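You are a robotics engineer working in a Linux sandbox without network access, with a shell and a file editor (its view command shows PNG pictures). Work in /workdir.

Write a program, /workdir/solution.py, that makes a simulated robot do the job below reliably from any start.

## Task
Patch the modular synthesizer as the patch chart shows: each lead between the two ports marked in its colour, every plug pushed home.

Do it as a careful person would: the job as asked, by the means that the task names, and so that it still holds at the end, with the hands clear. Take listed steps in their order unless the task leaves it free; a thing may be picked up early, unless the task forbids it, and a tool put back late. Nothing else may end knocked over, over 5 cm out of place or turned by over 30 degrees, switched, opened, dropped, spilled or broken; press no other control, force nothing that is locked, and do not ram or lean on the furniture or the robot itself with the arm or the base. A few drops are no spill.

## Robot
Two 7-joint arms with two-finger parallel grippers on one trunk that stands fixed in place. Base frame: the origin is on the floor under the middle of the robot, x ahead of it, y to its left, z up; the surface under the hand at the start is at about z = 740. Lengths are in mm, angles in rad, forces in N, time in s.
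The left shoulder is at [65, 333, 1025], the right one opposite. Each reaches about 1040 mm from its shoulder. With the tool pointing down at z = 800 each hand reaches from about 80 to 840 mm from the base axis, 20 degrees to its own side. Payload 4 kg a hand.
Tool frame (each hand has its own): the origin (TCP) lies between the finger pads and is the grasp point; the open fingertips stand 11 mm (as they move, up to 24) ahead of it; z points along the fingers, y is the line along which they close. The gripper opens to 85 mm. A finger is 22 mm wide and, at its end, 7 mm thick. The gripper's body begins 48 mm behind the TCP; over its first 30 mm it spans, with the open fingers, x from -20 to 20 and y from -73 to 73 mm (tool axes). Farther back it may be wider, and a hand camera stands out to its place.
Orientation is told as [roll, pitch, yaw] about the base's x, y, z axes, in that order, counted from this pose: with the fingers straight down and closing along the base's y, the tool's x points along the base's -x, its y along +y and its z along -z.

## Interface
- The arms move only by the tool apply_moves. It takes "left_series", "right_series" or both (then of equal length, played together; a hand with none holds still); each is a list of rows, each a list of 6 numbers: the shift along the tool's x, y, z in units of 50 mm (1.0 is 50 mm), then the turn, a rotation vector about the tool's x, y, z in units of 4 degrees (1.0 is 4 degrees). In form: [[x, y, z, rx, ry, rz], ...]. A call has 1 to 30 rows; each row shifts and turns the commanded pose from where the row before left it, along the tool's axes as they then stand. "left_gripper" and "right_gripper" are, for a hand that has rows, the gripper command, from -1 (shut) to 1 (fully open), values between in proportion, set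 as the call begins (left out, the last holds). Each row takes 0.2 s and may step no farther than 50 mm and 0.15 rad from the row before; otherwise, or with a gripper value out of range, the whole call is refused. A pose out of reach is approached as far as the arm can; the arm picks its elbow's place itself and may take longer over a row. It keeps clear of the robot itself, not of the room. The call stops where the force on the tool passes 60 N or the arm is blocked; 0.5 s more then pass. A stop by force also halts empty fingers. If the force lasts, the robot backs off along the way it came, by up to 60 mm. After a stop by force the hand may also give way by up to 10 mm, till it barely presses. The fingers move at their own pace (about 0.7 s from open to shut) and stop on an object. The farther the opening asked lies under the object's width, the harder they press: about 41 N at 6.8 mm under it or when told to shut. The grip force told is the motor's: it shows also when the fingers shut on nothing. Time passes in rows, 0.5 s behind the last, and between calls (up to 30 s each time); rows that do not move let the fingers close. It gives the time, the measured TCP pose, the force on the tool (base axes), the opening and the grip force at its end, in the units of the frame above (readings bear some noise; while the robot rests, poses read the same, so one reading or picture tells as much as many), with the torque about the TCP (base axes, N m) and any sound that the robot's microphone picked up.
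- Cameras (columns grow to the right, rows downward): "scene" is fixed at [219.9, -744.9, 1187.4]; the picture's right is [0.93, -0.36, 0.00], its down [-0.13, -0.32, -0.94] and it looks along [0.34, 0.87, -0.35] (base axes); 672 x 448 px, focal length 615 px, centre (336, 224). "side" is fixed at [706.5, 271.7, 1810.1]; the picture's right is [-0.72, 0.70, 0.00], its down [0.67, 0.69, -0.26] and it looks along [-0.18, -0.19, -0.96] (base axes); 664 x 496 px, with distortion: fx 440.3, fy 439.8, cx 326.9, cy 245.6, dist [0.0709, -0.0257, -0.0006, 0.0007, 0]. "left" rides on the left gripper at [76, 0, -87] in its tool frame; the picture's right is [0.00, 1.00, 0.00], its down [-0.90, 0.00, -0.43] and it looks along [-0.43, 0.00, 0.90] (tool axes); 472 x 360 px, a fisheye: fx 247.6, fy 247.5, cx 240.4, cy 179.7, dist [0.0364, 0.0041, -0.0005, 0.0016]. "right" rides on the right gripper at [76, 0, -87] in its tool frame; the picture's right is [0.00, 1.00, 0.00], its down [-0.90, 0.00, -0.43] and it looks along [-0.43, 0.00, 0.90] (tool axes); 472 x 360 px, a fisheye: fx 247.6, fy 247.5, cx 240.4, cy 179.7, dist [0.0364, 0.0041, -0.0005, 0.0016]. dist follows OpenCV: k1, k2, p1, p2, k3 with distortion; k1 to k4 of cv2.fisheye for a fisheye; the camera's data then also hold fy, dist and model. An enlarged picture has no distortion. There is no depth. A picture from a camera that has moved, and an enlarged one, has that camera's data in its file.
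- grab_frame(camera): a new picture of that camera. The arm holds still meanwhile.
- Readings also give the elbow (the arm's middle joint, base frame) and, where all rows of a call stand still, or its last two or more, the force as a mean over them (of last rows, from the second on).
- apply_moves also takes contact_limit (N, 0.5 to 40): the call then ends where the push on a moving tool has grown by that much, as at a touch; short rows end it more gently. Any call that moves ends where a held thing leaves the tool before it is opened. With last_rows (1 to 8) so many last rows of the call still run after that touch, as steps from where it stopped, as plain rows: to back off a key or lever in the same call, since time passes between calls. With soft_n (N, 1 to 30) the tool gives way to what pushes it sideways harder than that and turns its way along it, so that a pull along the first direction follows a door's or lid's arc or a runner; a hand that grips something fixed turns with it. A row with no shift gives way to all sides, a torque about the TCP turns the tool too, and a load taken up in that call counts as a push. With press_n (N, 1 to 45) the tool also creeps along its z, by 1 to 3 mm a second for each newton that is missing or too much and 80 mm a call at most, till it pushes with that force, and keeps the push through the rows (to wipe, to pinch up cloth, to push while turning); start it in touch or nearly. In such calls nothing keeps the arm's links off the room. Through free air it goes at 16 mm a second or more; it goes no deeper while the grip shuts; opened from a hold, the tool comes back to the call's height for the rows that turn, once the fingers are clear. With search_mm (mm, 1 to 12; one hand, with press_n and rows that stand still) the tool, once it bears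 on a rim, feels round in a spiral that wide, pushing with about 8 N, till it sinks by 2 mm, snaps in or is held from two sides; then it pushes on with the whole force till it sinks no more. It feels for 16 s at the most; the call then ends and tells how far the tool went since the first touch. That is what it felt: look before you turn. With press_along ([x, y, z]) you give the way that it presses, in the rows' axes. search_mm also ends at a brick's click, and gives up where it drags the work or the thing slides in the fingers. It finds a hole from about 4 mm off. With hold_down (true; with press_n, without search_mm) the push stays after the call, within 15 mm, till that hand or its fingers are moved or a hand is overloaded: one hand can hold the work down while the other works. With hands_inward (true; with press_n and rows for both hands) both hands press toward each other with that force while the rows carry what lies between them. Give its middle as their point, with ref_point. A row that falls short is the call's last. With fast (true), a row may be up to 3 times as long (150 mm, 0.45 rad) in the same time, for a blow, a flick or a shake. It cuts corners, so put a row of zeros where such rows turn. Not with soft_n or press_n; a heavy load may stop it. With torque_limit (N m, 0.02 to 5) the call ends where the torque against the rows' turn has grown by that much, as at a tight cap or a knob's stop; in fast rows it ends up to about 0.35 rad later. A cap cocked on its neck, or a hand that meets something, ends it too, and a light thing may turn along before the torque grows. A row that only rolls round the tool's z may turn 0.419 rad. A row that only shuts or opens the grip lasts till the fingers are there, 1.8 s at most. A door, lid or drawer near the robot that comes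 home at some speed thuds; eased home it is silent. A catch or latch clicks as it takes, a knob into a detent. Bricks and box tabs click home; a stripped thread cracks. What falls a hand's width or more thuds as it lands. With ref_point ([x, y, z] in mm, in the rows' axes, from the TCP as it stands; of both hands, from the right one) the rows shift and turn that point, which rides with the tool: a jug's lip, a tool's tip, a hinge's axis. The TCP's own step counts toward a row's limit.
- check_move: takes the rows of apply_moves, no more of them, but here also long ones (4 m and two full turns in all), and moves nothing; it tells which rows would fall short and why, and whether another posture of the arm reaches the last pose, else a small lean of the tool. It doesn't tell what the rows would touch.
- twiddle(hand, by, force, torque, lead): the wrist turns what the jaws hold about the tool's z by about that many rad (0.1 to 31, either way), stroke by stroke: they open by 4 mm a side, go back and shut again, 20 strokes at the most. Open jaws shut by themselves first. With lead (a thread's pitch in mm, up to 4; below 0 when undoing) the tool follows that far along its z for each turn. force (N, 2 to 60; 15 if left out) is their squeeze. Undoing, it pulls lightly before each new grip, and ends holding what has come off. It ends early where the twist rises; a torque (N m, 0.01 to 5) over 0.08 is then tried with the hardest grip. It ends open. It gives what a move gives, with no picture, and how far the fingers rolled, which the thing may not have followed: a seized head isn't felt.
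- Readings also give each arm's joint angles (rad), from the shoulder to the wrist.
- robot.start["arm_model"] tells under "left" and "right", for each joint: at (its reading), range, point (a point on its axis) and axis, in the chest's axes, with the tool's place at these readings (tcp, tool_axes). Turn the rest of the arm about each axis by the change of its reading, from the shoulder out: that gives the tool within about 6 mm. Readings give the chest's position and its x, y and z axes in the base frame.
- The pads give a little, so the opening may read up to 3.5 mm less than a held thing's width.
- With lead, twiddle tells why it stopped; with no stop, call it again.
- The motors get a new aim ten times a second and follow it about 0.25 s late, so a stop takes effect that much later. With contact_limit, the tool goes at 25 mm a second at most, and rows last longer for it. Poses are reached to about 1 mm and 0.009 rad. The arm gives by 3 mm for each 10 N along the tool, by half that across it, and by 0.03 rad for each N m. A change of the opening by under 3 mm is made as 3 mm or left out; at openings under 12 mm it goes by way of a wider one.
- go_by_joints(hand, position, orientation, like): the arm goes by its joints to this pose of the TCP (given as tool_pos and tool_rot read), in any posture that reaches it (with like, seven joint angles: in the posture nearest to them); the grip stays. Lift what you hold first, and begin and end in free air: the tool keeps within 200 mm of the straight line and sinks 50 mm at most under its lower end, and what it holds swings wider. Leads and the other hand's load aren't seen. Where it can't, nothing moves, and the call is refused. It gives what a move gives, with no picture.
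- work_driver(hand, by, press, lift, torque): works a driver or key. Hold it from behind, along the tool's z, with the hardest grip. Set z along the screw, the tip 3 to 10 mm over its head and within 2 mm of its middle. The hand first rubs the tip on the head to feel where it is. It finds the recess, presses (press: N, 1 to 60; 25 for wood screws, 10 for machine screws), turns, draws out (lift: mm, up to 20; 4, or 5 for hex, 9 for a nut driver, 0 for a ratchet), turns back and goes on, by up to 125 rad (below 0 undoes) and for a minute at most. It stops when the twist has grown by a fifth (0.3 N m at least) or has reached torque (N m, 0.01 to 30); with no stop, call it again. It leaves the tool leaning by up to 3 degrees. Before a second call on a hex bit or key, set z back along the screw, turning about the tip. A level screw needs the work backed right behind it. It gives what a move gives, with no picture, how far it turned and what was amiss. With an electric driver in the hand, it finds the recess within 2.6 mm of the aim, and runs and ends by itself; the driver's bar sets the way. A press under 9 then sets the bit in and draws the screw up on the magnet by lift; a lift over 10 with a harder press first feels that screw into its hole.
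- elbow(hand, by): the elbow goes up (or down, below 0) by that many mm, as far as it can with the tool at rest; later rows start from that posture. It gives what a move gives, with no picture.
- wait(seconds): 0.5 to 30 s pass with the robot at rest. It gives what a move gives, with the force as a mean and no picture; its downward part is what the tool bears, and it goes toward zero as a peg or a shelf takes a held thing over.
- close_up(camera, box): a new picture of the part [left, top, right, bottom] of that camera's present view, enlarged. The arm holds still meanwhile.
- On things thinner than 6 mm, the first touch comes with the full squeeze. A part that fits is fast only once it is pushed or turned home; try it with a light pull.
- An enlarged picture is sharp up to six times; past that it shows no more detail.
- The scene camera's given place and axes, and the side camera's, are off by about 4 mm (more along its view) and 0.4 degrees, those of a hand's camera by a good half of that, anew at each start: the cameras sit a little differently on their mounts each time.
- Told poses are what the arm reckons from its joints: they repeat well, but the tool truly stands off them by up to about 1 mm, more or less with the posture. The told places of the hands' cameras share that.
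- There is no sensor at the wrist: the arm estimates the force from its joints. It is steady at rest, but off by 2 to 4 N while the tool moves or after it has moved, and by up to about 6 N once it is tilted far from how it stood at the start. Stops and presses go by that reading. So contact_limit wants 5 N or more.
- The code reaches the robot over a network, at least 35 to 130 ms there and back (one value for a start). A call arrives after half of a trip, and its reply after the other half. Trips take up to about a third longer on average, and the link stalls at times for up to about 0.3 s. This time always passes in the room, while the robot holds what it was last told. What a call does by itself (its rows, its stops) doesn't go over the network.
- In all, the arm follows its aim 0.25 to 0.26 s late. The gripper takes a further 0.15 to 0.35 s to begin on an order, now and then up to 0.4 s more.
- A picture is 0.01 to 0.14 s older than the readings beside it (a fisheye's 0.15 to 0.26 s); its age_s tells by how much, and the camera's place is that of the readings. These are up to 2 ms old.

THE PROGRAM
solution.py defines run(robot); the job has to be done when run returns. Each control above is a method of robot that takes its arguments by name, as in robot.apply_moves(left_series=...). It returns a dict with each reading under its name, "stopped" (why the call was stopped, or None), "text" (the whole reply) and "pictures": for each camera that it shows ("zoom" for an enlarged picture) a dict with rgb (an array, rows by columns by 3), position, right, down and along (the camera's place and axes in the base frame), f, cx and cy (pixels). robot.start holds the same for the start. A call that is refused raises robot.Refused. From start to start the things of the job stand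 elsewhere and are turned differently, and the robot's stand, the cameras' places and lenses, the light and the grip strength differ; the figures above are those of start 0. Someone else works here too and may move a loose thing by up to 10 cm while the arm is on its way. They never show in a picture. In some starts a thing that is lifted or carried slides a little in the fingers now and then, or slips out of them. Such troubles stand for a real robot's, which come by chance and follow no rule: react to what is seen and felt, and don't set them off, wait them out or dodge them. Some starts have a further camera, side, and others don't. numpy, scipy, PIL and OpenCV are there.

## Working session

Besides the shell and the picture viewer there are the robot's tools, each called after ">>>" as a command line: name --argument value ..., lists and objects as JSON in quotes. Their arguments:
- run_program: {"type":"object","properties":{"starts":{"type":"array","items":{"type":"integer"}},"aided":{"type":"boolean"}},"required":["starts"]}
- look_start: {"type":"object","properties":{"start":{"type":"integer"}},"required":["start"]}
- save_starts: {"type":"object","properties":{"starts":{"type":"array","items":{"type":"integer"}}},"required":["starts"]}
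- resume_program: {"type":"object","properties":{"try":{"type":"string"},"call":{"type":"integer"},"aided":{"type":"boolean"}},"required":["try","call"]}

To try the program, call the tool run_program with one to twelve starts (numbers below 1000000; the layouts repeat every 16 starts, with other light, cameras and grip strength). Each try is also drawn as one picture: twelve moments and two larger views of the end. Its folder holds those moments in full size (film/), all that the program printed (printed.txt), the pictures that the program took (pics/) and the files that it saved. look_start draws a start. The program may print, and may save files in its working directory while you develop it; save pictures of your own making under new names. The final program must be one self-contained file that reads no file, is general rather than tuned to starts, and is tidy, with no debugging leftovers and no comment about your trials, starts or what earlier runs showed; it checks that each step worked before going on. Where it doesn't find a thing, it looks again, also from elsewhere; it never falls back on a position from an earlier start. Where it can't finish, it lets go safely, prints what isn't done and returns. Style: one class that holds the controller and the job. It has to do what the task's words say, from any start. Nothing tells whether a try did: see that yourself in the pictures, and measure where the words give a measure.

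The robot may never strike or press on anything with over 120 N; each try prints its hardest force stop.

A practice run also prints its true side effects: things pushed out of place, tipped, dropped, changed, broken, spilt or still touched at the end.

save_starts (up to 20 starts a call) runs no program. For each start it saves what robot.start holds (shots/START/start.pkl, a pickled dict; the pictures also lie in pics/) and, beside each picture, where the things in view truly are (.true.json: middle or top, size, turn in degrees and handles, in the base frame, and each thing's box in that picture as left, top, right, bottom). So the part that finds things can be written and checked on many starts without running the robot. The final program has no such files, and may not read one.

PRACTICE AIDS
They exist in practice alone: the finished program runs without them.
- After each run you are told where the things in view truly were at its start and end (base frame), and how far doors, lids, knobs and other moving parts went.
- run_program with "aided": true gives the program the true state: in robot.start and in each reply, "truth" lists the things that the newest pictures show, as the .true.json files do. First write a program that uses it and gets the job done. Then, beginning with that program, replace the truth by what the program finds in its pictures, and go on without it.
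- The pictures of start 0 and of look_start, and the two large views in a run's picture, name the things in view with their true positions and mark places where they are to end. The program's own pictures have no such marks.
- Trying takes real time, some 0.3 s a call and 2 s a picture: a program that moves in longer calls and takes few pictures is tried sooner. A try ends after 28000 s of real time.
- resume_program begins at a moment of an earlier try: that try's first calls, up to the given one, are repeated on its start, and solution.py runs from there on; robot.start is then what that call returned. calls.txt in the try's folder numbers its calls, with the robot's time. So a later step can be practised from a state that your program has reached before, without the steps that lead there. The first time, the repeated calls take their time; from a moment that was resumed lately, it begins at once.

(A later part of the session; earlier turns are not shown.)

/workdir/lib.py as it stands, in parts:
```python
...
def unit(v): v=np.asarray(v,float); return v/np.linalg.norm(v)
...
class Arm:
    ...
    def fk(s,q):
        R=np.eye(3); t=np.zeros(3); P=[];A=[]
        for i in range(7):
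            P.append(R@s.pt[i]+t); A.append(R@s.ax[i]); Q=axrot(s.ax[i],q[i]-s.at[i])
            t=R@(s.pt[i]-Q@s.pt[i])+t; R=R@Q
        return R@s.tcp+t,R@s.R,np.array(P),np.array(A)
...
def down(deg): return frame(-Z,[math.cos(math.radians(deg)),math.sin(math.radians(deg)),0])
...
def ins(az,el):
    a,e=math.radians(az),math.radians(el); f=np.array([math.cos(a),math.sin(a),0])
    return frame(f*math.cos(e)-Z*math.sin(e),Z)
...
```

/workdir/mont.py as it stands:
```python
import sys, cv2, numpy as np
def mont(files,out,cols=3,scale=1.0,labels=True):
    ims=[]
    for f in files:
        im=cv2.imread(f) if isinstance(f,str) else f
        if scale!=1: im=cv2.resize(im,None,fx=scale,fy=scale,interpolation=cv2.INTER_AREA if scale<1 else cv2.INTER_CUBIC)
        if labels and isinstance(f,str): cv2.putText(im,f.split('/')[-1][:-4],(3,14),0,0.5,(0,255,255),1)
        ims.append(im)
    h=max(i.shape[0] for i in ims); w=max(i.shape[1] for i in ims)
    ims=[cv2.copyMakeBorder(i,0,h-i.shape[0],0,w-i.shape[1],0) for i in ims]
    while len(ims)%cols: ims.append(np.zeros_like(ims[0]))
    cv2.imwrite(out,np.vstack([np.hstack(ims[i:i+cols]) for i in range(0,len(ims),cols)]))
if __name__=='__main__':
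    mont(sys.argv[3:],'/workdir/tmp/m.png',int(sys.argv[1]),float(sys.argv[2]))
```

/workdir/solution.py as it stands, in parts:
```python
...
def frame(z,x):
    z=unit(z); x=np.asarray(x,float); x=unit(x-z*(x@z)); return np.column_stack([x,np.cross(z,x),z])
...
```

View /workdir/tmp/m.png

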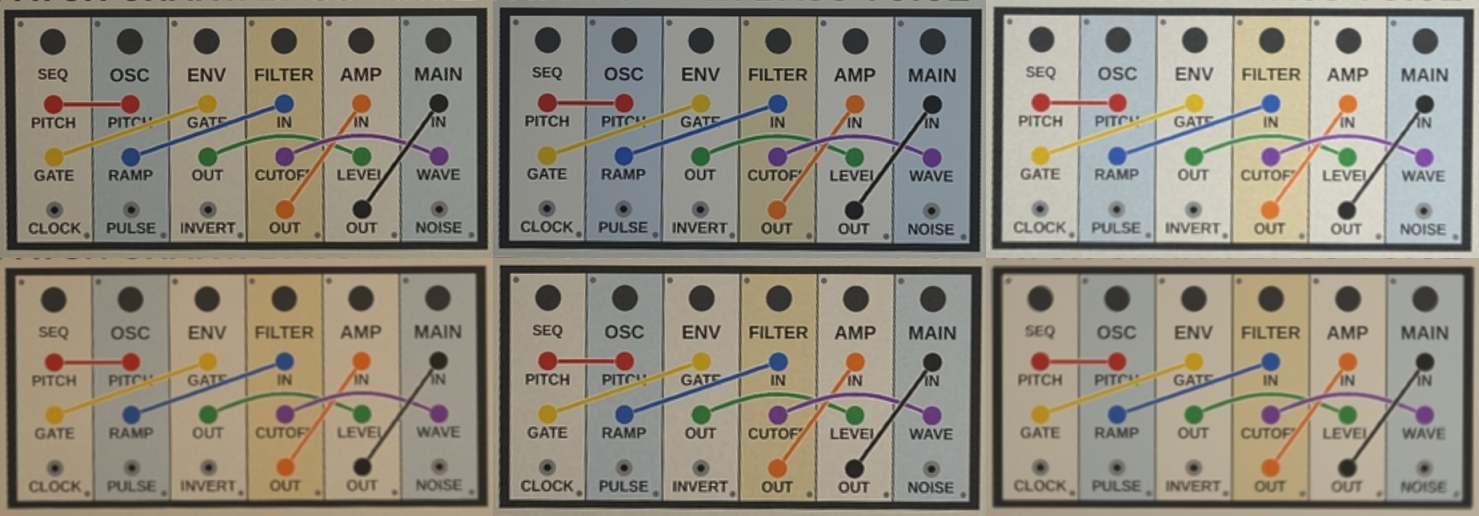

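```bash
cd /workdir
cat > tmp/k1.py <<'E'
import sys; sys.path.insert(0,'/workdir')
from lib import *
np.set_printoptions(suppress=True,linewidth=200)
st=pickle.load(open('shots/0/start.pkl','rb'))
A={h:Arm(st,h) for h in('left','right')}
SG={'left':1,'right':-1}
def swivel(P,s):
    a=unit(P[5]-P[1]); up=unit(Z-a*a[2]); inw=np.cross(a,up)*s; e=P[3]-P[1]
    return math.atan2(e@inw,e@up),a
def solve(h,p,R,psi,q0):
    a=A[h]; q=np.array(q0,float); s=SG[h]
    for k in range(80):
        x,Q,P,Ax=a.fk(q); sw,ax=swivel(P,s)
        e=np.r_[(p-x)/300,Rot.from_matrix(R@Q.T).as_rotvec(),math.radians(psi)-sw]
        row=np.r_[Ax[:3]@ax*s,np.zeros(4)]
        J=np.vstack([np.cross(Ax,x-P).T/300,Ax.T,row]); dq=J.T@np.linalg.solve(J@J.T+1e-3*np.eye(7),e)
        q+=dq*min(1,0.4/(abs(dq).max()+1e-9))
        if abs(e).max()<1e-3: break
    if q[5]>0: q[4]+=math.pi; q[5]*=-1; q[6]+=math.pi
    return (q+math.pi)%(2*math.pi)-math.pi,abs(e).max()
def follow(h,q,p,R,n=25):
    a=A[h]; p0,Ra,_,_=a.fk(q); w=Rot.from_matrix(Ra.T@R).as_rotvec(); q=np.array(q,float); m=np.full(7,9.); ey=[]
    for i in range(1,n+1):
        pi=p0+(np.array(p)-p0)*i/n; Ri=Ra@Rot.from_rotvec(w*i/n).as_matrix()
        for k in range(2):
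            x,Q,P,Ax=a.fk(q); e=np.r_[(pi-x)/300,Rot.from_matrix(Ri@Q.T).as_rotvec()]
            J=np.vstack([np.cross(Ax,x-P).T/300,Ax.T]); q+=J.T@np.linalg.solve(J@J.T+1e-4*np.eye(6),e)
        m=np.minimum(m,np.minimum(q-a.lo,a.hi-q))
    P=a.fk(q)[2]
    return q,f'{q.round(2)} psi {math.degrees(swivel(P,SG[h])[0]):.0f} elbow {P[3].round()} wrist {P[5].round()} margin {m.min():.2f} j{m.argmin()+1}'
def seed(h): s=SG[h]; return [0,0.5,0,1.8,1.5*s,-0.8,0]
if __name__=='__main__':
    for h,pk,J1,J2 in(('left',[600,330,765],[640,220,820],[560,30,820]),('right',[620,-130,765],[640,170,820],[720,-30,820])):
        s=SG[h]
        for psi in(25,):
            q,e=solve(h,np.array(pk)+[0,0,140],down(90*s),psi,seed(h)); print(h,psi,q.round(2),e)
            for tag,p,R in[('pick',pk,down(90*s)),('lift',np.array(pk)+[-40,0,370],down(90*s)),('back',[470,pk[1]-30*s,1135],down(170*s)),('present',[420,20+85*s,1160],down(-90*s)),('lower',[420,20+120*s,900],ins(-90*s,45)),('retake',[420,20+40*s,860],ins(-90*s,36)),('mid',[500,100+80*s,930],ins(-50*s,36)),('J1',J1,ins(-10*s,36)),('J2',J2,ins(-10*s,36))]:
                q,t=follow(h,q,p,R); print('  ',tag.ljust(8),t)
E
python3 tmp/k1.py
```

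```text
left 25 [ 0.36  0.73  0.66  1.39  2.69 -1.18  1.92] 0.0007753386477513113
   pick     [ 0.32  0.92  0.56  1.52  2.56 -0.88  2.02] psi 24 elbow [ 382.  231. 1278.] wrist [ 600.  330. 1074.] margin 0.37 j5
   lift     [ 0.37  0.51  0.74  0.99  2.8  -1.75  1.81] psi 25 elbow [ 258.  262. 1390.] wrist [ 560.  330. 1444.] margin 0.25 j5
   back     [ 0.82  0.34  1.11  1.33  2.84 -1.65  0.42] psi 26 elbow [ 164.  231. 1420.] wrist [ 470.  300. 1444.] margin 0.21 j5
   present  [ 1.36  0.59  1.62  1.2   2.52 -1.9  -1.54] psi 56 elbow [ 121.   99. 1372.] wrist [ 420.  105. 1469.] margin 0.14 j6
   lower    [ 0.64  0.74  1.07  2.14  1.84 -1.54 -0.41] psi 37 elbow [ 295.  166. 1333.] wrist [ 420.  359. 1119.] margin 0.18 j6
   retake   [ 0.65  0.89  0.88  2.17  1.57 -1.58 -0.3 ] psi 36 elbow [ 327.  136. 1286.] wrist [ 420.  310. 1042.] margin 0.36 j4
   mid      [ 0.64  0.66  1.12  2.39  1.37 -1.41 -0.59] psi 35 elbow [ 276.  182. 1354.] wrist [ 339.  372. 1112.] margin 0.14 j4
   J1       [ 0.84  1.05  0.94  2.24  0.46 -1.01 -0.95] psi 43 elbow [ 312.   63. 1230.] wrist [ 394.  264. 1002.] margin 0.13 j4
   J2       [ 1.41  1.04  0.92  2.17  0.09 -0.54 -1.03] psi 43 elbow [ 126.  -30. 1232.] wrist [ 314.   74. 1002.] margin 0.27 j4
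right 25 [ 0.62  0.83  0.59  1.14  2.7  -1.29  1.51] 0.0002599836575266634
   pick     [ 0.6   1.01  0.53  1.28  2.61 -1.    1.58] psi 24 elbow [ 358. -133. 1248.] wrist [ 620. -130. 1075.] margin 0.36 j5
   lift     [ 0.58  0.67  0.63  0.67  2.74 -1.88  1.39] psi 27 elbow [ 286. -190. 1352.] wrist [ 580. -130. 1444.] margin 0.16 j6
   back     [ 1.05  0.48  0.98  1.12  2.75 -1.73 -0.01] psi 31 elbow [ 166. -163. 1397.] wrist [ 470. -100. 1445.] margin 0.17 j6
   present  [ 1.35  0.57  1.46  1.12  2.54 -1.89 -1.69] psi 51 elbow [ 123. -106. 1376.] wrist [ 420.  -65. 1470.] margin 0.16 j6
   lower    [ 0.72  0.7   1.    2.14  1.79 -1.45 -0.49] psi 34 elbow [ 273. -156. 1344.] wrist [ 420. -319. 1119.] margin 0.20 j6
   retake   [ 0.72  0.86  0.82  2.16  1.49 -1.5  -0.37] psi 33 elbow [ 307. -122. 1295.] wrist [ 420. -270. 1042.] margin 0.37 j4
   mid      [ 1.17  0.62  0.93  2.27  0.92 -0.91 -0.83] psi 29 elbow [ 164. -102. 1363.] wrist [ 339. -172. 1112.] margin 0.25 j4
   J1       [ 1.36  1.17  0.82  1.42  0.26  0.1  -1.28] psi 42 elbow [ 148.   50. 1183.] wrist [ 393.  127. 1002.] margin 0.28 j4
   J2       [ 1.06  1.09  0.84  1.74  0.4  -0.39 -1.18] psi 41 elbow [ 252.   -7. 1214.] wrist [ 473.  -74. 1002.] margin 0.79 j4
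```

```bash
cd /workdir
cat > main.py <<'E'
"""Patch a modular synthesizer as its chart shows.

A plug that lies on the table can only be taken from above, across its barrel, and cannot be pushed
home in that grip. So one hand lifts a lead by one plug, the other hand takes the plug that dangles,
tip down, and the first hand lets go and takes its own plug anew in the same way. Then each hand
finds its jack with its own camera and presses its plug home. Lengths are in mm, angles in degrees.
"""
import itertools
import math

import cv2
import numpy as np
from scipy.ndimage import map_coordinates
from scipy.optimize import least_squares
from scipy.spatial.transform import Rotation

UP = np.array([0.0, 0.0, 1.0])
SIDE = {"left": 1, "right": -1}
OTHER = {"left": "right", "right": "left"}
TOOL_AT_ZERO = np.diag([-1.0, 1.0, -1.0])

# Hue and its tolerance for each colour of lead; black is told by its darkness.
HUES = {"red": (-2, 12), "orange": (22, 11), "yellow": (47, 13), "green": (133, 35),
        "blue": (224, 22), "purple": (276, 26)}

# The panel, in its own axes: to the right, away from the robot, up. A jack is (column, row from the far side).
JACKS = {(c, r): np.array([(c - 2.5) * 48, (1 - r) * 33, 0.0]) for c in range(6) for r in range(3)}
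KNOBS = np.array([[(c - 2.5) * 48, 73.0, 18.0] for c in range(6)])
FIELD = (-144.0, 144.0, -53.5, 87.5)
CASE = (-161.0, 161.0, -59.5, 93.5)
PANEL_HEIGHT = 49.3
MAP_SCALE = 0.6

# A plug's place is the middle of its barrel, its axis points to the tip.
BARREL_RADIUS, BARREL_HALF, PIN = 4.5, 12.0, 14.0
SLOPE = 36.0
PLUG_IN_TOOL = np.array([-6.2, 0.0, 20.4])
AXIS_IN_TOOL = np.array([-math.cos(math.radians(SLOPE)), 0.0, math.sin(math.radians(SLOPE))])

# The gripper as boxes in the tool frame (low corner, high corner), and the arm's reach to its wrist.
GRIPPER = np.array([[[-11, -22, -14], [11, 22, 24]], [[-20, -42, -48], [20, 42, -14]],
                    [[-22, -66, -80], [22, 66, -48]], [[-54, -50, -170], [98, 50, -80]]], float)
WRIST_BACK, WRIST_NEAR, WRIST_FAR = 310.0, 262.0, 712.0

# Where a plug dangles while it changes hands: over the free table before the synthesizer.
HANDOVER = np.array([400.0, 0.0, 865.0])


def unit(v):
    v = np.asarray(v, float)
    return v / np.linalg.norm(v, axis=-1, keepdims=True)


def heading(azimuth):
    return np.array([math.cos(math.radians(azimuth)), math.sin(math.radians(azimuth)), 0.0])


def turn(axis, angle):
    return Rotation.from_rotvec(unit(axis) * math.radians(angle)).as_matrix()


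def pointing(azimuth, slope):
    """Tool axes for fingers that point this way and this far below level, with the camera on top."""
    s, c = math.sin(math.radians(slope)), math.cos(math.radians(slope))
    z, x = c * heading(azimuth) - s * UP, s * heading(azimuth) + c * UP
    return np.column_stack([x, np.cross(z, x), z])


def project(picture, points):
    """The pixels (column, row) at which a picture shows points of the base frame."""
    d = np.asarray(points, float) - picture["position"]
    x, y, z = d @ picture["right"], d @ picture["down"], d @ picture["along"]
    if picture.get("model") == "fisheye":
        r = np.hypot(x, y) + 1e-9
        t = np.arctan2(r, z)
        gain = t * np.polyval([*picture["dist"][::-1], 1.0], t * t) / r
    else:
        gain = 1.0 / np.maximum(z, 1.0)
    return np.stack([picture["f"] * x * gain + picture["cx"],
                     picture.get("fy", picture["f"]) * y * gain + picture["cy"]], -1)


def sample(image, pixels):
    return map_coordinates(image, [pixels[..., 1], pixels[..., 0]], order=1, cval=0.0)


def plane_grid(origin, axes, extent, scale):
    """Points of a plane, laid out as a picture of it from above."""
    u, v = np.meshgrid(np.arange(extent[0], extent[1] + 1e-6, scale), np.arange(extent[3], extent[2] - 1e-6, -scale))
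    return origin + u[..., None] * axes[:, 0] + v[..., None] * axes[:, 1]


def rectify(picture, grid):
    pixels = project(picture, grid).astype(np.float32)
    return cv2.remap(picture["rgb"], pixels[..., 0], pixels[..., 1], cv2.INTER_LINEAR).astype(np.float32)


def balanced_hsv(rgb):
    """Hue, saturation and value, with the picture's colour cast taken out."""
    rgb = cv2.GaussianBlur(rgb.astype(np.float32), (0, 0), 0.7) + 1
    grey = rgb.mean(2, keepdims=True)
    cast = np.median((rgb / grey)[grey[..., 0] >= np.percentile(grey, 40)], axis=0)
    return cv2.split(cv2.cvtColor((rgb / cast).astype(np.float32), cv2.COLOR_RGB2HSV))


def surround(image, size):
    """The brightness that would be there without the dark marks narrower than size pixels."""
    return cv2.morphologyEx(image, cv2.MORPH_CLOSE, np.ones((int(size) | 1,) * 2, np.uint8)) + 1


def peak(scores):
    """The highest score and its place (column, row), to a fraction of a pixel."""
    _, best, _, (x, y) = cv2.minMaxLoc(scores)
    place = np.array([x, y], float)
    for k, (line, i) in enumerate(((scores[y], x), (scores[:, x], y))):
        if 0 < i < len(line) - 1:
            place[k] += 0.5 * (line[i + 1] - line[i - 1]) / (2 * line[i] - line[i - 1] - line[i + 1] + 1e-12)
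    return best, place


class Patcher:
    """The robot's controller and the job. A step that goes wrong raises RuntimeError and is tried anew."""

    def __init__(self, robot):
        self.robot = robot
        self.state = robot.start
        self.arms = robot.start["arm_model"]
        self.chest = np.array(robot.start["chest position"], float)
        self.lens = {hand: (robot.start["pictures"][hand], self.pose(hand)) for hand in SIDE}
        self.camera_shift = {hand: np.zeros(3) for hand in SIDE}
        self.hold = {hand: None for hand in SIDE}
        self.way_out = {hand: [] for hand in SIDE}
        self.panel = None
        self.panel_map = None
        self.sighted = {}
        self.seated = {}
        self.random = np.random.default_rng(0)

    # ------------------------------------------------------------------ arms

    def pose(self, hand):
        axes = Rotation.from_euler("xyz", self.state[hand + "_tool_rot"]).as_matrix() @ TOOL_AT_ZERO
        return np.array(self.state[hand + "_tool_pos"], float), axes

    def call(self, control, **arguments):
        """Use a control, keep its readings, and notice a plug that has left the fingers."""
        try:
            self.state = getattr(self.robot, control)(**arguments)
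        except self.robot.Refused as refusal:
            raise RuntimeError(f"{control} was refused: {refusal}") from None
        for hand in SIDE:
            left_tool = "left the" in (self.state["stopped"] or "") and hand in self.state["stopped"]
            if self.hold[hand] and (self.state[hand + "_width"] < 2 or left_tool):
                self.hold[hand] = None
                raise RuntimeError(f"the plug slipped out of the {hand} hand")

    def shoulder(self, hand):
        return self.chest + self.arms[hand]["point"][1]

    def wrist_offset(self, hand, place, axes):
        return place - WRIST_BACK * axes[:, 2] - self.shoulder(hand)

    def clear_of_shoulder(self, hand, place, axes):
        """The place, raised if the arm cannot fold far enough for it."""
        offset = self.wrist_offset(hand, place, axes)
        if np.linalg.norm(offset) >= WRIST_NEAR:
            return place
        return place + UP * (math.sqrt(WRIST_NEAR ** 2 - offset[:2] @ offset[:2]) - offset[2])

    def within_reach(self, hand, place, axes):
        """The tool axes, leant toward the shoulder as far as needed to reach the place."""
        hinge = np.cross(place - self.shoulder(hand), UP)
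        for lean in range(0, 46, 2):
            leant = turn(hinge, lean) @ axes
            if np.linalg.norm(self.wrist_offset(hand, place, leant)) <= WRIST_FAR:
                break
        return leant

    def forward(self, hand, angles):
        """The tool's place and axes and each joint's point and axis at these joint angles."""
        arm = self.arms[hand]
        axes, shift, points, directions = np.eye(3), self.chest, [], []
        for point, axis, change in zip(np.array(arm["point"]), unit(arm["axis"]), angles - np.array(arm["at"])):
            points.append(axes @ point + shift)
            directions.append(axes @ axis)
            axes = axes @ cv2.Rodrigues(axis * change)[0]
            shift = points[-1] - axes @ point
        return axes @ arm["tcp"] + shift, axes @ np.array(arm["tool_axes"]).T, np.array(points), np.array(directions)

    def posture(self, hand, place, axes, swivel):
        """Joint angles for a pose, with the elbow swung inward by swivel and the wrist bent upward."""
        angles = np.array([0.3, 0.6, 0.3, 1.8, 1.5, -0.8, 0.0])
        for _ in range(100):
            tool, tool_axes, points, directions = self.forward(hand, angles)
            line = unit(points[5] - points[1]) * SIDE[hand]
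            up, elbow = unit(UP - line * line[2]), points[3] - points[1]
            error = np.r_[(place - tool) / 300, Rotation.from_matrix(axes @ tool_axes.T).as_rotvec(),
                          math.radians(swivel) - math.atan2(elbow @ np.cross(line, up), elbow @ up)]
            if abs(error).max() < 1e-3:
                break
            jacobian = np.vstack([np.cross(directions, tool - points).T / 300, directions.T,
                                  np.r_[directions[:3] @ line, np.zeros(4)]])
            step = jacobian.T @ np.linalg.solve(jacobian @ jacobian.T + 1e-3 * np.eye(7), error)
            angles += step * min(1.0, 0.4 / abs(step).max())
        twins = [angles]
        for first in (0, 4):
            for twin in list(twins):
                twins.append(twin.copy())
                twins[-1][first:first + 3] = twin[first] + math.pi, -twin[first + 1], twin[first + 2] + math.pi
        twins = [(twin + math.pi) % (2 * math.pi) - math.pi for twin in twins]
        return min(twins, key=lambda q: abs(q[0]) + abs(q[2]) + 6 * max(0.0, q[5] - 0.25) + abs(q[4] - 1.0))

    def swing(self, hand, place, axes, swivel):
        """Go to a pose by the joints, which also sets the arm's posture."""
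        place = self.clear_of_shoulder(hand, np.asarray(place, float), axes)
        self.call("go_by_joints", hand=hand, position=place.tolist(),
                  orientation=Rotation.from_matrix(axes @ TOOL_AT_ZERO).as_euler("xyz").tolist(),
                  like=self.posture(hand, place, axes, swivel).tolist())
        if self.state["stopped"]:
            raise RuntimeError(f"the {hand} arm was stopped: {self.state['stopped']}")

    def rows(self, targets, step):
        """Rows that ease each hand along a straight way to its target, round the shoulder if need be."""
        starts = {hand: self.pose(hand) for hand in targets}

        def poses(hand, fractions):
            (start, start_axes), (place, axes) = starts[hand], targets[hand]
            rotation = Rotation.from_matrix(start_axes.T @ axes).as_rotvec()
            result = [(start, start_axes)]
            for t in fractions[1:]:
                now = start_axes @ cv2.Rodrigues(rotation * t)[0]
                result.append((self.clear_of_shoulder(hand, start + t * (place - start), now), now))
            return result

        def steps(hand, fractions):
            way = poses(hand, fractions)
            return np.array([np.r_[a.T @ (q - p), np.degrees(Rotation.from_matrix(a.T @ b).as_rotvec())]
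                             for (p, a), (q, b) in zip(way, way[1:])])

        count = 1
        while True:
            even = np.linspace(0, 1, count + 1)
            series = {hand: steps(hand, 0.5 * even + 0.25 * (1 - np.cos(math.pi * even))) for hand in targets}
            longest = max(max(np.linalg.norm(s[:, :3], axis=1).max() / step, np.linalg.norm(s[:, 3:], axis=1).max() / 8)
                          for s in series.values())
            if longest <= 1 or count > 80:
                return {hand: (s / [50, 50, 50, 4, 4, 4]).tolist() for hand, s in series.items()}
            count = max(count + 1, int(count * min(longest, 3)))

    def move_together(self, targets, step=45.0, opening=None):
        """Move one or both hands; where an arm falls short, it goes the rest of the way by its joints."""
        targets = {hand: (np.asarray(place, float), axes) for hand, (place, axes) in targets.items()}
        series = self.rows(targets, step)
        for first in range(0, len(next(iter(series.values()))), 29):
            arguments = {hand + "_series": rows[first:first + 29] + [[0.0] * 6] for hand, rows in series.items()}
            if opening is not None:
                arguments.update({hand + "_gripper": opening / 42.5 - 1 for hand in targets})
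            self.call("apply_moves", **arguments)
            if self.state["stopped"]:
                raise RuntimeError(f"a move was stopped: {self.state['stopped']}")
        for hand, (place, axes) in targets.items():
            now, now_axes = self.pose(hand)
            if (np.linalg.norm(now - self.clear_of_shoulder(hand, place, axes)) > 12
                    or Rotation.from_matrix(now_axes.T @ axes).magnitude() > 0.1):
                self.swing(hand, place, axes, 25 if axes[2, 2] < -0.9 else 10)

    def move(self, hand, place, axes=None, step=45.0, opening=None):
        self.move_together({hand: (place, self.pose(hand)[1] if axes is None else axes)}, step, opening)

    def grip(self, hand, opening):
        """Open or shut the fingers; gives the width that they stop at."""
        self.hold[hand] = None
        self.call("apply_moves", **{hand + "_series": [[0.0] * 6], hand + "_gripper": opening / 42.5 - 1})
        if abs(self.state[hand + "_width"] - opening) > 3 and self.state[hand + "_grasp_force"] < 10:
            self.call("wait", seconds=0.8)
        return self.state[hand + "_width"]

    def back_out(self, hand):
        """Leave the synthesizer or the table by the way that the hand came."""
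        while self.way_out[hand]:
            self.move(hand, *self.way_out[hand].pop(), step=25)

    def park(self, hand):
        """Take an empty hand up and to its own side."""
        self.back_out(hand)
        side = SIDE[hand]
        place = np.array([450.0, self.panel[0][1] + 225 if side > 0 else -230.0, 1070.0])
        if np.linalg.norm(self.pose(hand)[0] - place) > 10:
            self.move(hand, place, pointing(-80 * side, 72), opening=40)

    # --------------------------------------------------------------- cameras

    def look(self, hand, points=None, margin=10):
        """A picture from a hand's camera, enlarged on these points if any are given."""
        place, axes = self.pose(hand)
        if points is None:
            picture = self.robot.grab_frame(camera=hand)["pictures"][hand]
        else:
            lens, (lens_place, lens_axes) = self.lens[hand]
            pixels = project(lens, lens_place + (np.asarray(points) - place) @ axes @ lens_axes.T)
            size = np.array(lens["rgb"].shape[1::-1])
            low = np.clip(pixels.min(0) - margin, size * [0.15, 0.0], size * 0.85 - 70)
            high = np.clip(pixels.max(0) + margin, low + 70, size * 0.85)
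            picture = self.robot.close_up(camera=hand, box=[int(v) for v in (*low, *high)])["pictures"]["zoom"]
        return {**picture, "position": picture["position"] + axes @ self.camera_shift[hand]}

    def calibrate(self, hand):
        """Find how the camera sits on its mount, from the outline of the open fingertips."""
        place, axes = self.pose(hand)
        half = self.state[hand + "_width"] / 2
        outline, outward = [], []
        for s in (-1, 1):
            for a, b, normal in (([8.1, s * (half + 1.5), 11.6], [8.1, s * (half + 5.5), 11.6], UP),
                                 ([6.1, s * half, 11.6], [-9.3, s * half, 11.6], [0, -s, 0]),
                                 ([-11.3, s * half, 8.6], [-11.3, s * half, -12], [0, -s, 0])):
                outline.append(place + np.linspace(a, b, 8) @ axes.T)
                outward.append(axes @ normal)
        outline = np.array(outline)
        picture = self.look(hand, outline.reshape(-1, 3), margin=16)
        grey = cv2.GaussianBlur(picture["rgb"].astype(np.float32).mean(2), (0, 0), 0.8)
        pixels = project(picture, outline)
        normals = unit(pixels[:, -1] - pixels[:, 0])[:, ::-1] * [-1, 1]
        normals *= np.sign(((project(picture, outline[:, 0] + outward) - pixels[:, 0]) * normals).sum(1))[:, None]
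        shift = np.zeros(3)
        for reach in (26, 8):
            across = np.arange(-reach, reach, 0.25)
            probes = project(picture, outline - shift)[:, :, None] + across[:, None] * normals[:, None, None]
            steepest = np.gradient(sample(grey, probes), axis=2).argmax(2)
            edges = np.take_along_axis(probes, steepest[..., None, None], 2)[:, :, 0]
            fit = least_squares(lambda x: ((project(picture, outline - x) - edges) * normals[:, None]).sum(2).ravel(),
                                shift, loss="cauchy", f_scale=reach / 8)
            shift = fit.x
        if np.mean(abs(fit.fun) < 2) < 0.75 or np.linalg.norm(shift) > 12:
            return False
        self.camera_shift[hand] += axes.T @ shift
        return True

    # ------------------------------------------------------- panel and chart

    def on_panel(self, points, panel=None):
        origin, axes = panel or self.panel
        return origin + np.asarray(points, float) @ axes.T

    def in_panel(self, points):
        return (np.asarray(points, float) - self.panel[0]) @ self.panel[1]

    def panel_yaw(self):
        return math.degrees(math.atan2(self.panel[1][1, 1], self.panel[1][0, 1]))

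    def table_height(self):
        return self.panel[0][2] - PANEL_HEIGHT

    @staticmethod
    def corners(extent):
        return np.array([[u, v, 0.0] for u in extent[:2] for v in extent[2:]])

    @staticmethod
    def panel_sketch(scale):
        """How the panel roughly looks: a light field with dark jacks, labels and knobs in a dark case."""
        u, v, _ = np.moveaxis(plane_grid(np.zeros(3), np.eye(3), CASE, scale), -1, 0)
        sketch = ((u > FIELD[0]) & (u < FIELD[1]) & (v > FIELD[2]) & (v < FIELD[3])).astype(np.float32)
        across = u % 48 - 24
        sketch[np.hypot(across, v - KNOBS[0, 1]) < 9] = 0
        sketch[(abs(across) < 13) & (abs(v - 51) < 4)] = 0.6
        for row in (-33, 0, 33):
            sketch[np.hypot(across, v - row) < 5] = 0.5
            sketch[(abs(across) < 11) & (abs(v - row + 11.5) < 3)] = 0.65
        return sketch

    def spot_panel(self, picture, height):
        """Where in a picture the panel roughly lies, or None."""
        sketch, extent, scale = self.panel_sketch(2.0), (-420, 420, -300, 300), 2.0
        best, panel = 0.5, None
        for yaw in np.arange(-45, 46, 2.5):
            axes = np.column_stack([heading(yaw - 90), heading(yaw), UP])
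            grid = plane_grid(np.array([630.0, picture["position"][1], height]), axes, extent, scale)
            view = np.log(rectify(picture, grid).mean(2) + 30)
            score, (x, y) = peak(cv2.matchTemplate(view, sketch, cv2.TM_CCOEFF_NORMED))
            if score > best:
                best, panel = score, (grid[round(y), round(x)] - axes @ [CASE[0], CASE[3], 0], axes)
        return panel

    def fit_panel(self, picture, panel, marks, seen_at):
        """The panel's pose that shows its marks where they were seen, and how far off each one stays."""
        pixels = project(picture, self.on_panel(seen_at, panel))
        pixel_size = np.linalg.norm(panel[0] - picture["position"]) / picture["f"]

        def moved(x):
            return panel[0] + x[:3], cv2.Rodrigues(x[3:] / 100)[0] @ panel[1]

        def misfit(x):
            errors = (project(picture, self.on_panel(marks, moved(x))) - pixels) * pixel_size
            return np.r_[errors.ravel(), moved(x)[1][:2, 2] * 20]

        fit = least_squares(misfit, np.zeros(6), loss="soft_l1", f_scale=0.3)
        return moved(fit.x), np.hypot(*fit.fun[:-2].reshape(-1, 2).T)

    def fit_jacks(self, picture, panel):
        """The panel's pose from the rings of its empty jacks, or None."""
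        scale, marks = 0.4, np.array(list(JACKS.values()))
        radius = np.hypot(*np.mgrid[-20:21, -20:21]) * scale
        for reach in (15, 6, 5):
            view = np.log(rectify(picture, plane_grid(*panel, CASE, scale)).mean(2) + 12)
            rings = 0
            for ring in (2, 3, 4.2, 5.4):
                band = np.exp(-(radius - ring) ** 2 / 0.72)
                kernel = band * (radius - np.average(radius, weights=band))
                rings = rings + cv2.filter2D(view, -1, kernel / abs(kernel).sum()) ** 2
            seen_at = []
            for u, v, _ in marks:
                corner = np.round(np.array([u - CASE[0], CASE[3] - v]) / scale).astype(int) - reach
                x, y = corner + peak(rings[corner[1]:, corner[0]:][:2 * reach + 1, :2 * reach + 1])[1]
                seen_at.append([CASE[0] + x * scale, CASE[3] - y * scale, 0])
            panel, errors = self.fit_panel(picture, panel, marks, seen_at)
        return panel if np.sum(errors < 0.6) >= 15 else None

    @staticmethod
    def ink(picture, panel, margin):
        """The panel's print as seen from above, free of shadows and of coloured cables."""
        extent = np.array(CASE) + MAP_SCALE * margin * np.array([-1, 1, -1, 1])
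        _, saturation, value = balanced_hsv(rectify(picture, plane_grid(*panel, extent, MAP_SCALE)))
        darkness = np.clip(1 - value / surround(value, 5 / MAP_SCALE), 0, 0.5) * (saturation < 0.42) * (value > 8)
        return cv2.GaussianBlur(darkness, (0, 0), 1.0)

    def match_panel(self, picture, panel, reach):
        """The panel's pose from its labels, as far as they show between the cables, or None."""
        labels = [jack + [0, -10, 0] for jack in JACKS.values()] + [[u, 51, 0] for u in KNOBS[:, 0]]
        wide, high = 34, 14
        for margin in (int(reach / MAP_SCALE), 7):
            view = self.ink(picture, panel, margin)
            marks, scores = [], []
            for u, v, _ in labels:
                x, y = round((u - CASE[0]) / MAP_SCALE), round((CASE[3] - v) / MAP_SCALE)
                window = view[y - high:y + high + 1 + 2 * margin, x - wide:x + wide + 1 + 2 * margin]
                patch = self.panel_map[y - high:y + high + 1, x - wide:x + wide + 1]
                scores.append(cv2.matchTemplate(window + 0.01 * self.random.random(window.shape, np.float32),
                                                patch, cv2.TM_CCOEFF_NORMED))
                marks.append([u, v, 0.0])
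            votes = sum(cv2.dilate(np.maximum(s, 0) ** 3, np.ones((5, 5))) for s in scores)
            low = np.maximum(np.round(peak(votes)[1]).astype(int) - 7, 0)
            peaks = [peak(s[low[1]:low[1] + 15, low[0]:low[0] + 15]) for s in scores]
            good = np.array([score > 0.6 for score, _ in peaks])
            if good.sum() < 5:
                return None
            shifts = np.array([[*((low + place - margin) * MAP_SCALE * [1, -1]), 0] for _, place in peaks])
            panel, errors = self.fit_panel(picture, panel, np.array(marks)[good], (marks + shifts)[good])
        return panel if np.sum(errors < 0.6) >= max(5, 0.6 * len(errors)) else None

    def chart_diagrams(self, picture):
        """Every framed drawing of the panel in a picture: its corners and a straightened view."""
        value = picture["rgb"].astype(np.float32).max(2)
        dark = value < 0.6 * surround(cv2.GaussianBlur(value, (0, 0), 1), 21)
        outlines, family = cv2.findContours(dark.astype(np.uint8), cv2.RETR_CCOMP, cv2.CHAIN_APPROX_SIMPLE)
        holes = {}
        for outline, links in zip(outlines, family[0] if outlines else []):
            if links[3] >= 0 and cv2.contourArea(outline) > 300:
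                holes.setdefault(links[3], []).append(outline)
        sketch = self.panel_sketch(0.5)
        field = (self.corners(FIELD)[[1, 3, 2, 0], :2] - [CASE[0], CASE[3]]) * [2, -2]
        for parts in holes.values():
            hull = cv2.convexHull(np.vstack(parts))
            quad = cv2.approxPolyDP(hull, 0.03 * cv2.arcLength(hull, True), True)[:, 0].astype(np.float32)
            if len(quad) == 4 and cv2.contourArea(quad) > 4000:
                quad = quad[np.argsort(np.arctan2(*(quad - quad.mean(0)).T[::-1]))]
                mapping = cv2.getPerspectiveTransform(quad, field.astype(np.float32))
                view = cv2.warpPerspective(picture["rgb"], mapping, sketch.shape[::-1])
                inner = np.s_[14:-14, 36:-36]
                if np.corrcoef(view.max(2)[inner].ravel(), sketch[inner].ravel())[0, 1] > 0.3:
                    yield quad, view

    @staticmethod
    def chart_marks(view):
        """The pair of jacks that a straightened diagram marks in each colour, or None if it is unclear."""
        hue, saturation, value = balanced_hsv(view)
        grid = plane_grid(np.zeros(3), np.eye(3), CASE, 0.5)
        marks = {}
        for jack, place in JACKS.items():
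            radius = np.linalg.norm(grid - place, axis=2)
            dot, paper = (radius > 2.5) & (radius < 4.2), (radius > 8) & (radius < 16)
            if np.median(saturation[dot]) > 0.35:
                tint = np.degrees(np.angle(np.exp(1j * np.radians(hue[dot])).mean()))
                colour = min(HUES, key=lambda name: abs((tint - HUES[name][0] + 180) % 360 - 180))
                marks.setdefault(colour, []).append(jack)
            elif np.median(value[dot]) < 0.45 * np.median(value[paper]):
                marks.setdefault("black", []).append(jack)
        return marks if marks and all(len(pair) == 2 for pair in marks.values()) else None

    # ----------------------------------------------------------------- plugs

    @staticmethod
    def colour_map(picture, colour, near):
        """How much each pixel looks like a lead of this colour that is about at the point near."""
        if "hsv" not in picture:
            picture["hsv"] = balanced_hsv(picture["rgb"])
        hue, saturation, value = picture["hsv"]
        pixels_per_mm = picture["f"] / np.linalg.norm(near - picture["position"])
        if colour == "black":
            value = value / surround(value, 24 * pixels_per_mm)
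            likeness = np.clip((0.82 - value) / 0.3, 0, 1) * np.clip((0.2 - saturation * value) / 0.08, 0, 1)
        else:
            off = ((hue - HUES[colour][0] + 180) % 360 - 180) / HUES[colour][1]
            likeness = np.clip((saturation - 0.14) / 0.26, 0, 1) * np.exp(-off ** 4)
        return cv2.GaussianBlur(likeness.astype(np.float32), (0, 0), 0.6 * pixels_per_mm)

    @staticmethod
    def plug_scores(views, places, axes):
        """How well plugs at these poses fit the views (picture, colour map): 1 at best."""
        probes = [(t, s * o, 0, w) for s in (-1, 1) for t in (-10, -6, -2, 2, 6, 10) for o, w in ((3.5, 1), (5.6, -1))]
        probes += [(t, s * o, rim, w) for s in (-1, 1) for t, o, rim, w in (
            (11, 2.8, 3.3, 1.5), (13.3, 3.0, 3.3, -1.5), (-16, 2.2, 0, 0.7), (-17, 4.8, 0, -0.7),
            (-22, 0.8, 0, 0.7), (-22, 3.8, 0, -0.7), (-29, 0, 0, 0.7), (33, 0, 0, -0.7))]
        along, across, rim, weight = np.array(probes).T
        total = 0
        for picture, likeness in views:
            sight = unit(places - picture["position"])
            sideways = unit(np.cross(axes, sight))
            edge = np.cross(sideways, axes) * -np.sign((sight * axes).sum(1))[:, None]
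            points = (places[:, None] + along[:, None] * axes[:, None] + across[:, None] * sideways[:, None]
                      + rim[:, None] * edge[:, None])
            total = total + sample(likeness, project(picture, points)) @ weight
        return total / len(views) / weight[weight > 0].sum()

    def refine_plug(self, views, place, axis, free):
        """The best-fitting plug pose near this one; free masks the base axes along which it may change."""
        for spread in (2.0, 1.3, 0.9, 0.6, 0.4, 0.25, 0.15, 0.1):
            places = place + spread * self.random.normal(size=(250, 3)) * free
            axes = unit(axis + spread * 0.06 * self.random.normal(size=(250, 3)) * free)
            best = np.argsort(-self.plug_scores(views, places, axes))[:8]
            place, axis = places[best].mean(0), unit(axes[best].mean(0))
        return self.plug_scores(views, place[None], axis[None])[0], place, axis

    def best_plugs(self, views, places, axes, free, count):
        """Up to count distinct plugs, from every pairing of these places and axes, the best first."""
        places = places[np.all([sample(m, project(p, places)) > 0.55 for p, m in views], axis=0)]
        places = places[self.random.permutation(len(places))[:6000]]
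        if not len(places):
            return []
        scores = np.array([self.plug_scores(views, places, np.tile(axis, (len(places), 1))) for axis in axes])
        found = []
        for _ in range(count + 3):
            k, i = np.unravel_index(scores.argmax(), scores.shape)
            if scores[k, i] < 0.25:
                break
            found.append(self.refine_plug(views, places[i], axes[k], free))
            scores[:, np.linalg.norm(places - places[i], axis=1) < 12] = 0
        plugs = []
        for plug in sorted(found, key=lambda f: -f[0]):
            if all(np.linalg.norm(plug[1] - other[1]) > 14 for other in plugs):
                plugs.append(plug)
        return plugs[:count]

    def lying_plugs(self, picture, colour, middle, reach):
        """The plugs of this colour that lie on the table within reach of the point middle."""
        middle = np.r_[middle[:2], self.table_height() + BARREL_RADIUS]
        places = plane_grid(middle, np.eye(3), (-reach, reach, -reach, reach), 2.0).reshape(-1, 3)
        eye = picture["position"]
        u, v, _ = self.in_panel(places + (eye - places) * PANEL_HEIGHT / (eye[2] - middle[2])).T
        places = places[(abs(u) > CASE[1] + 4) | (v < CASE[2] - 4) | (v > CASE[3] + 4)]
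        views = [(picture, self.colour_map(picture, colour, middle))]
        plugs = self.best_plugs(views, places, [heading(a) for a in range(0, 360, 10)], np.array([1, 1, 0]), 2)
        return [plug for plug in plugs if plug[0] > max(0.36, 0.7 * plugs[0][0])]
E
cat > tmp/off.py <<'E'
import sys,pickle,time,math; sys.path.insert(0,'/workdir')
import numpy as np, cv2
np.set_printoptions(suppress=True,linewidth=200)
from main import *
from mont import mont
class Fake:
    def __init__(s): s.start=pickle.load(open('/workdir/shots/0/start.pkl','rb')); s.Refused=ValueError
def L(i,n): return pickle.load(open(f'/workdir/data/{i}/{n}.pkl','rb'))
E
cat > tmp/v5.py <<'E'
from off import *
for i in range(16):
    P=Patcher(Fake()); t=time.time()
    p=P.spot_panel(L(i,'S0')['pic'],789); f=P.fit_jacks(L(i,'S1')['pic'],p)
    s=f'{i} {p[0].round()} {None if f is None else (f[0].round(1),np.degrees(f[1][:2,2]).round(1))}'
    if f is None: f=p
    P.panel=f; P.panel_map=P.ink(L(i,'S1')['pic'],f,0)
    for n in('C0','Lf','Rf'):
        m=P.match_panel(L(i,n)['pic'],f,12); s+=f' {n} {None if m is None else (m[0]-f[0]).round(1)}'
    ch=[P.chart_marks(v) for n in('C0','C1') for q,v in P.chart_diagrams(L(i,n)['pic'])]
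    if i==0: ref=ch[0]; print(ref)
    print(s,[None if c is None else c==ref for c in ch],round(time.time()-t,1))
    P.panel=(np.r_[f[0][:2],789.3],f[1])
    for n,mid in(('L0',[600,330]),('R0',[600,-100])):
        o=L(i,n); s='     '+n; t=time.time()
        for c in list(HUES)+['black']:
            pl=P.lying_plugs(o['pic'],c,np.array(mid),260); T=np.array([x['centre'] for x in o['truth'] if x['name']==c+' plug']).reshape(-1,3)
            if pl: s+=f' {c}:'+','.join(f'{a:.2f}'+(f'/{np.linalg.norm(T-b,axis=1).min():.0f}' if len(T) else f'@{b[0]:.0f} {b[1]:.0f}') for a,b,_ in pl)
        print(s,round(time.time()-t,1))
E
cd tmp; python3 v5.py
```

```text
{'red': [(0, 0), (1, 0)], 'yellow': [(0, 1), (2, 0)], 'blue': [(1, 1), (3, 0)], 'green': [(2, 1), (4, 1)], 'purple': [(3, 1), (5, 1)], 'orange': [(3, 2), (4, 0)], 'black': [(4, 2), (5, 0)]}
0 [576.  98. 789.] (array([574.9,  97.5, 786.4]), array([0.2, 0.1])) C0 [3.7 0.6 0.1] Lf [ 2.5 -1.2  0.1] Rf [ 0.9 -2.9  6. ] [True] 1.5
     L0 red:0.81/1,0.80/1 orange:0.72/1,0.68/2 blue:0.55/1,0.54/1 black:0.79@727 355,0.74@766 362 1.2
     R0 orange:0.39/381 yellow:0.63/4,0.58/5 green:0.65/6,0.62/6 purple:0.70@702 -172,0.68@740 -159 black:0.56@823 97,0.54@373 101 0.9
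1 [653.  99. 789.] (array([651.5,  98.4, 791. ]), array([0. , 0.1])) C0 [1.2 0.7 0.7] Lf [ 1.6 -0.3  0.6] Rf [-3.1  0.  -1.9] [True] 1.3
     L0 red:0.78/1,0.77/1 orange:0.68/2,0.67/1 blue:0.53/1,0.52/1 black:0.82@711 347,0.80@751 351 1.2
     R0 orange:0.37/389 yellow:0.66/4,0.62/5 green:0.65/4,0.63/4 purple:0.69@703 -170,0.67@740 -154 black:0.55@372 100,0.50@807 97 0.8
2 [650.  92. 789.] (array([649.9,  89.8, 787.1]), array([-0. , -0.1])) C0 [ 2.8 -0.4  0.4] Lf [-0.9 -0.8 -0.3] Rf [ 3.3 -3.7 -0.3] [True] 1.3
     L0 red:0.73/2,0.69/3 orange:0.71/3,0.69/2 blue:0.59/2,0.59/1 black:0.75@767 333,0.74@727 337 1.1
     R0 yellow:0.74/6,0.67/7 green:0.76/7,0.74/7 purple:0.77@711 -164,0.75@751 -168 black:0.53@393 89,0.48@821 88 0.9
3 [610.  94. 789.] (array([608.4,  93. , 784.5]), array([-0.2, -0.1])) C0 [4.9 1.8 1.1] Lf [ 0.5 -1.8  0. ] Rf [1.2 0.4 8. ] [True] 1.3
     L0 red:0.77/3,0.62/3 orange:0.67/1,0.67/3 blue:0.53/1,0.51/1 black:0.74@736 330,0.72@775 326 1.1
     R0 orange:0.38/399 yellow:0.68/3,0.65/1 green:0.67/2,0.66/2 purple:0.72@680 -159,0.71@720 -155 black:0.51@383 104,0.49@833 109 0.9
4 [652.  88. 789.] (array([651.2,  89.6, 793.4]), array([-0.1,  0.4])) C0 [ 2.6 -0.7  0.1] Lf [ 2.7  0.3 -0.7] Rf [ 1.6  0.5 -4.7] [] 1.1
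     L0 red:0.66/3,0.56/3 orange:0.71/5,0.69/5 blue:0.52/4,0.51/4 black:0.66@754 296,0.65@795 297 1.0
     R0 orange:0.44/416 yellow:0.65/6,0.58/5 green:0.59/6,0.57/6 purple:0.74@627 -126,0.64@588 -119 black:0.56@384 96,0.51@811 92 0.9
5 [615.  96. 789.] (array([614.6,  95.5, 786. ]), array([-0.1, -0.3])) C0 [5.  0.  1.6] Lf [-3.3 -5.3 -0.3] Rf [ 0.6 -0.1 -0.3] [] 1.1
     L0 red:0.80/3,0.80/4 orange:0.75/5,0.71/5 blue:0.56/4,0.48/4 black:0.78@701 323,0.74@740 324 1.1
     R0 orange:0.43/382 yellow:0.62/3,0.59/2 green:0.69/1,0.69/1 purple:0.75@681 -169,0.74@719 -174 black:0.59@848 -158,0.48@811 105 1.1
6 [652. 105. 789.] (array([651.2, 103.2, 789.7]), array([-0. ,  0.2])) C0 [1.7 1.7 0.6] Lf [ 0.4  1.9 -0.4] Rf [-2.6  0.3  0.2] [True] 1.3
     L0 red:0.74/5,0.71/5 orange:0.67/4,0.61/3 blue:0.55/2,0.54/3 black:0.71@764 325,0.70@804 324 1.1
     R0 orange:0.45/326 yellow:0.72/3,0.63/10 green:0.62/4,0.62/4 purple:0.72@758 -148,0.69@794 -132 black:0.52@378 105,0.50@808 97 0.9
7 [576. 103. 789.] (array([575.7, 101.9, 793.1]), array([ 0.1, -0. ])) C0 [-0.6  0.5 -0.3] Lf [-0.1 -2.6  0.4] Rf [ 1.1 -1.9  0.1] [] 1.1
     L0 red:0.69/4,0.67/4 orange:0.68/2,0.66/2 blue:0.52/3,0.52/3 black:0.77@717 351,0.76@758 350 1.2
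     R0 orange:0.39/382 yellow:0.71/3,0.68/2 green:0.67/2,0.66/2 purple:0.72@681 -131,0.71@721 -133 black:0.53@826 111,0.52@384 107 0.9
8 [580.  83. 789.] (array([578.3,  82.7, 787.5]), array([-0.,  0.])) C0 [ 5.7 -0.9  1. ] Lf [ 1.5 -2.8  0.8] Rf [ 2.  -0.7  4.6] [] 1.2
     L0 red:0.68/2,0.65/2 orange:0.72/1,0.71/1 blue:0.49/2,0.47/12 black:0.74@738 285,0.72@777 281 1.1
     R0 yellow:0.62/3,0.59/3 green:0.70/3,0.67/3 purple:0.73@681 -125,0.72@721 -125 black:0.59@858 -168,0.52@377 106 1.0
9 [685. 188. 789.] (array([685.8, 186.3, 790. ]), array([ 0., -0.])) C0 [ 1.  -0.9 -0.8] Lf [ 0.4 -2.6  0.5] Rf [ 6.2 -8.2  1.9] [True] 1.3
     L0 red:0.79/3,0.79/3 orange:0.69/3,0.69/2 blue:0.61/2,0.56/2 black:0.71@780 406,0.67@815 424 0.8
     R0 orange:0.44/386,0.37/390 yellow:0.64/8,0.63/9 green:0.65/8 purple:0.66@742 -52,0.64@778 -33 black:0.59@765 -278,0.52@841 98 1.4
10 [696.  89. 789.] (array([696.1,  89. , 788.1]), array([0.2, 0.1])) C0 [ 1.9  1.6 -1.9] Lf [ 2.7 -3.   2.2] Rf [ 2.8 -2.1  5.3] [True] 1.3
     L0 red:0.78/1,0.74/2 orange:0.74/2,0.73/2 blue:0.52/2,0.52/3 black:0.72@774 342,0.67@813 339 1.0
     R0 yellow:0.74/4,0.68/4 green:0.70/5,0.70/6 purple:0.72@738 -167,0.71@773 -184 black:0.53@368 102,0.42@351 121 0.7
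11 [580. 100. 789.] (array([578.4,  98.8, 789.4]), array([-0.1, -0.3])) C0 [ 1.1 -0.6  1. ] Lf [-0.7  0.3 -0.1] Rf [-0.4  2.3 -3. ] [] 1.1
     L0 red:0.69/3,0.68/2 orange:0.76/3,0.69/3 blue:0.51/2,0.50/2 black:0.73@824 287,0.55@821 127 1.0
     R0 orange:0.41/416,0.36/394 yellow:0.71/2,0.66/2 green:0.67/2,0.66/1 purple:0.74@704 -111,0.71@742 -99 black:0.52@394 100,0.52@811 102 1.0
12 [624. 134. 789.] (array([623.1, 133.2, 790.3]), array([-0. , -0.2])) C0 [ 0.4  1.7 -0.1] Lf [-0.6 -1.3  0.3] Rf [ 2.3 -0.5 -2.7] [True] 1.3
     L0 red:0.65/3,0.65/3 orange:0.70/3,0.67/2 blue:0.58/2,0.57/2 black:0.71@801 381,0.70@781 371 0.9
     R0 orange:0.40/409 yellow:0.72/2,0.71/2 green:0.56/3,0.54/3 purple:0.63@735 -87,0.60@774 -77 black:0.73@763 -280,0.62@783 -285 1.2
13 [692. 139. 789.] (array([689.1, 139.1, 795.7]), array([-0. ,  0.2])) C0 [-2.6  0.7  0.5] Lf [-0.6  3.6 -0.5] Rf [ 1.6  2.4 -7.1] [True] 1.3
     L0 red:0.72/3,0.61/3 orange:0.66/4,0.62/3 blue:0.60/3,0.58/9 black:0.68@830 389,0.67@790 386 0.9
     R0 orange:0.43/428 yellow:0.71/4,0.64/3 green:0.65/4,0.64/4 purple:0.68@749 -84,0.67@787 -95 black:0.55@788 -287,0.53@772 -283 0.9
14 [630.  89. 789.] (array([628.5,  88. , 789.7]), array([-0.3, -0.1])) C0 [2.4 0.  1.9] Lf [ 1.7  0.8 -0.1] Rf [-1.3  2.1  2.1] [True] 1.3
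     L0 red:0.77/2,0.75/3 orange:0.66/3,0.64/2 blue:0.64/3,0.52/2 black:0.71@697 308,0.70@736 310 1.1
     R0 orange:0.43/387 yellow:0.67/2,0.64/2 green:0.69/1,0.68/2 purple:0.75@674 -138,0.74@711 -145 black:0.51@810 103,0.50@380 103 0.9
15 [588.  89. 789.] (array([587.5,  89.6, 788.4]), array([-0.2,  0. ])) C0 [2.8 0.3 0. ] Lf [ 3.1 -1.1  1.1] Rf [ 0.8 -2.2  0.1] [] 1.1
     L0 red:0.77/1,0.77/2 orange:0.72/1,0.71/2 blue:0.54/1,0.51/2 black:0.69@747 310,0.68@784 322 1.1
     R0 yellow:0.70/5,0.69/5 green:0.64/6,0.64/5 purple:0.70@684 -162,0.69@724 -166 black:0.57@380 92,0.53@808 83 0.8
```

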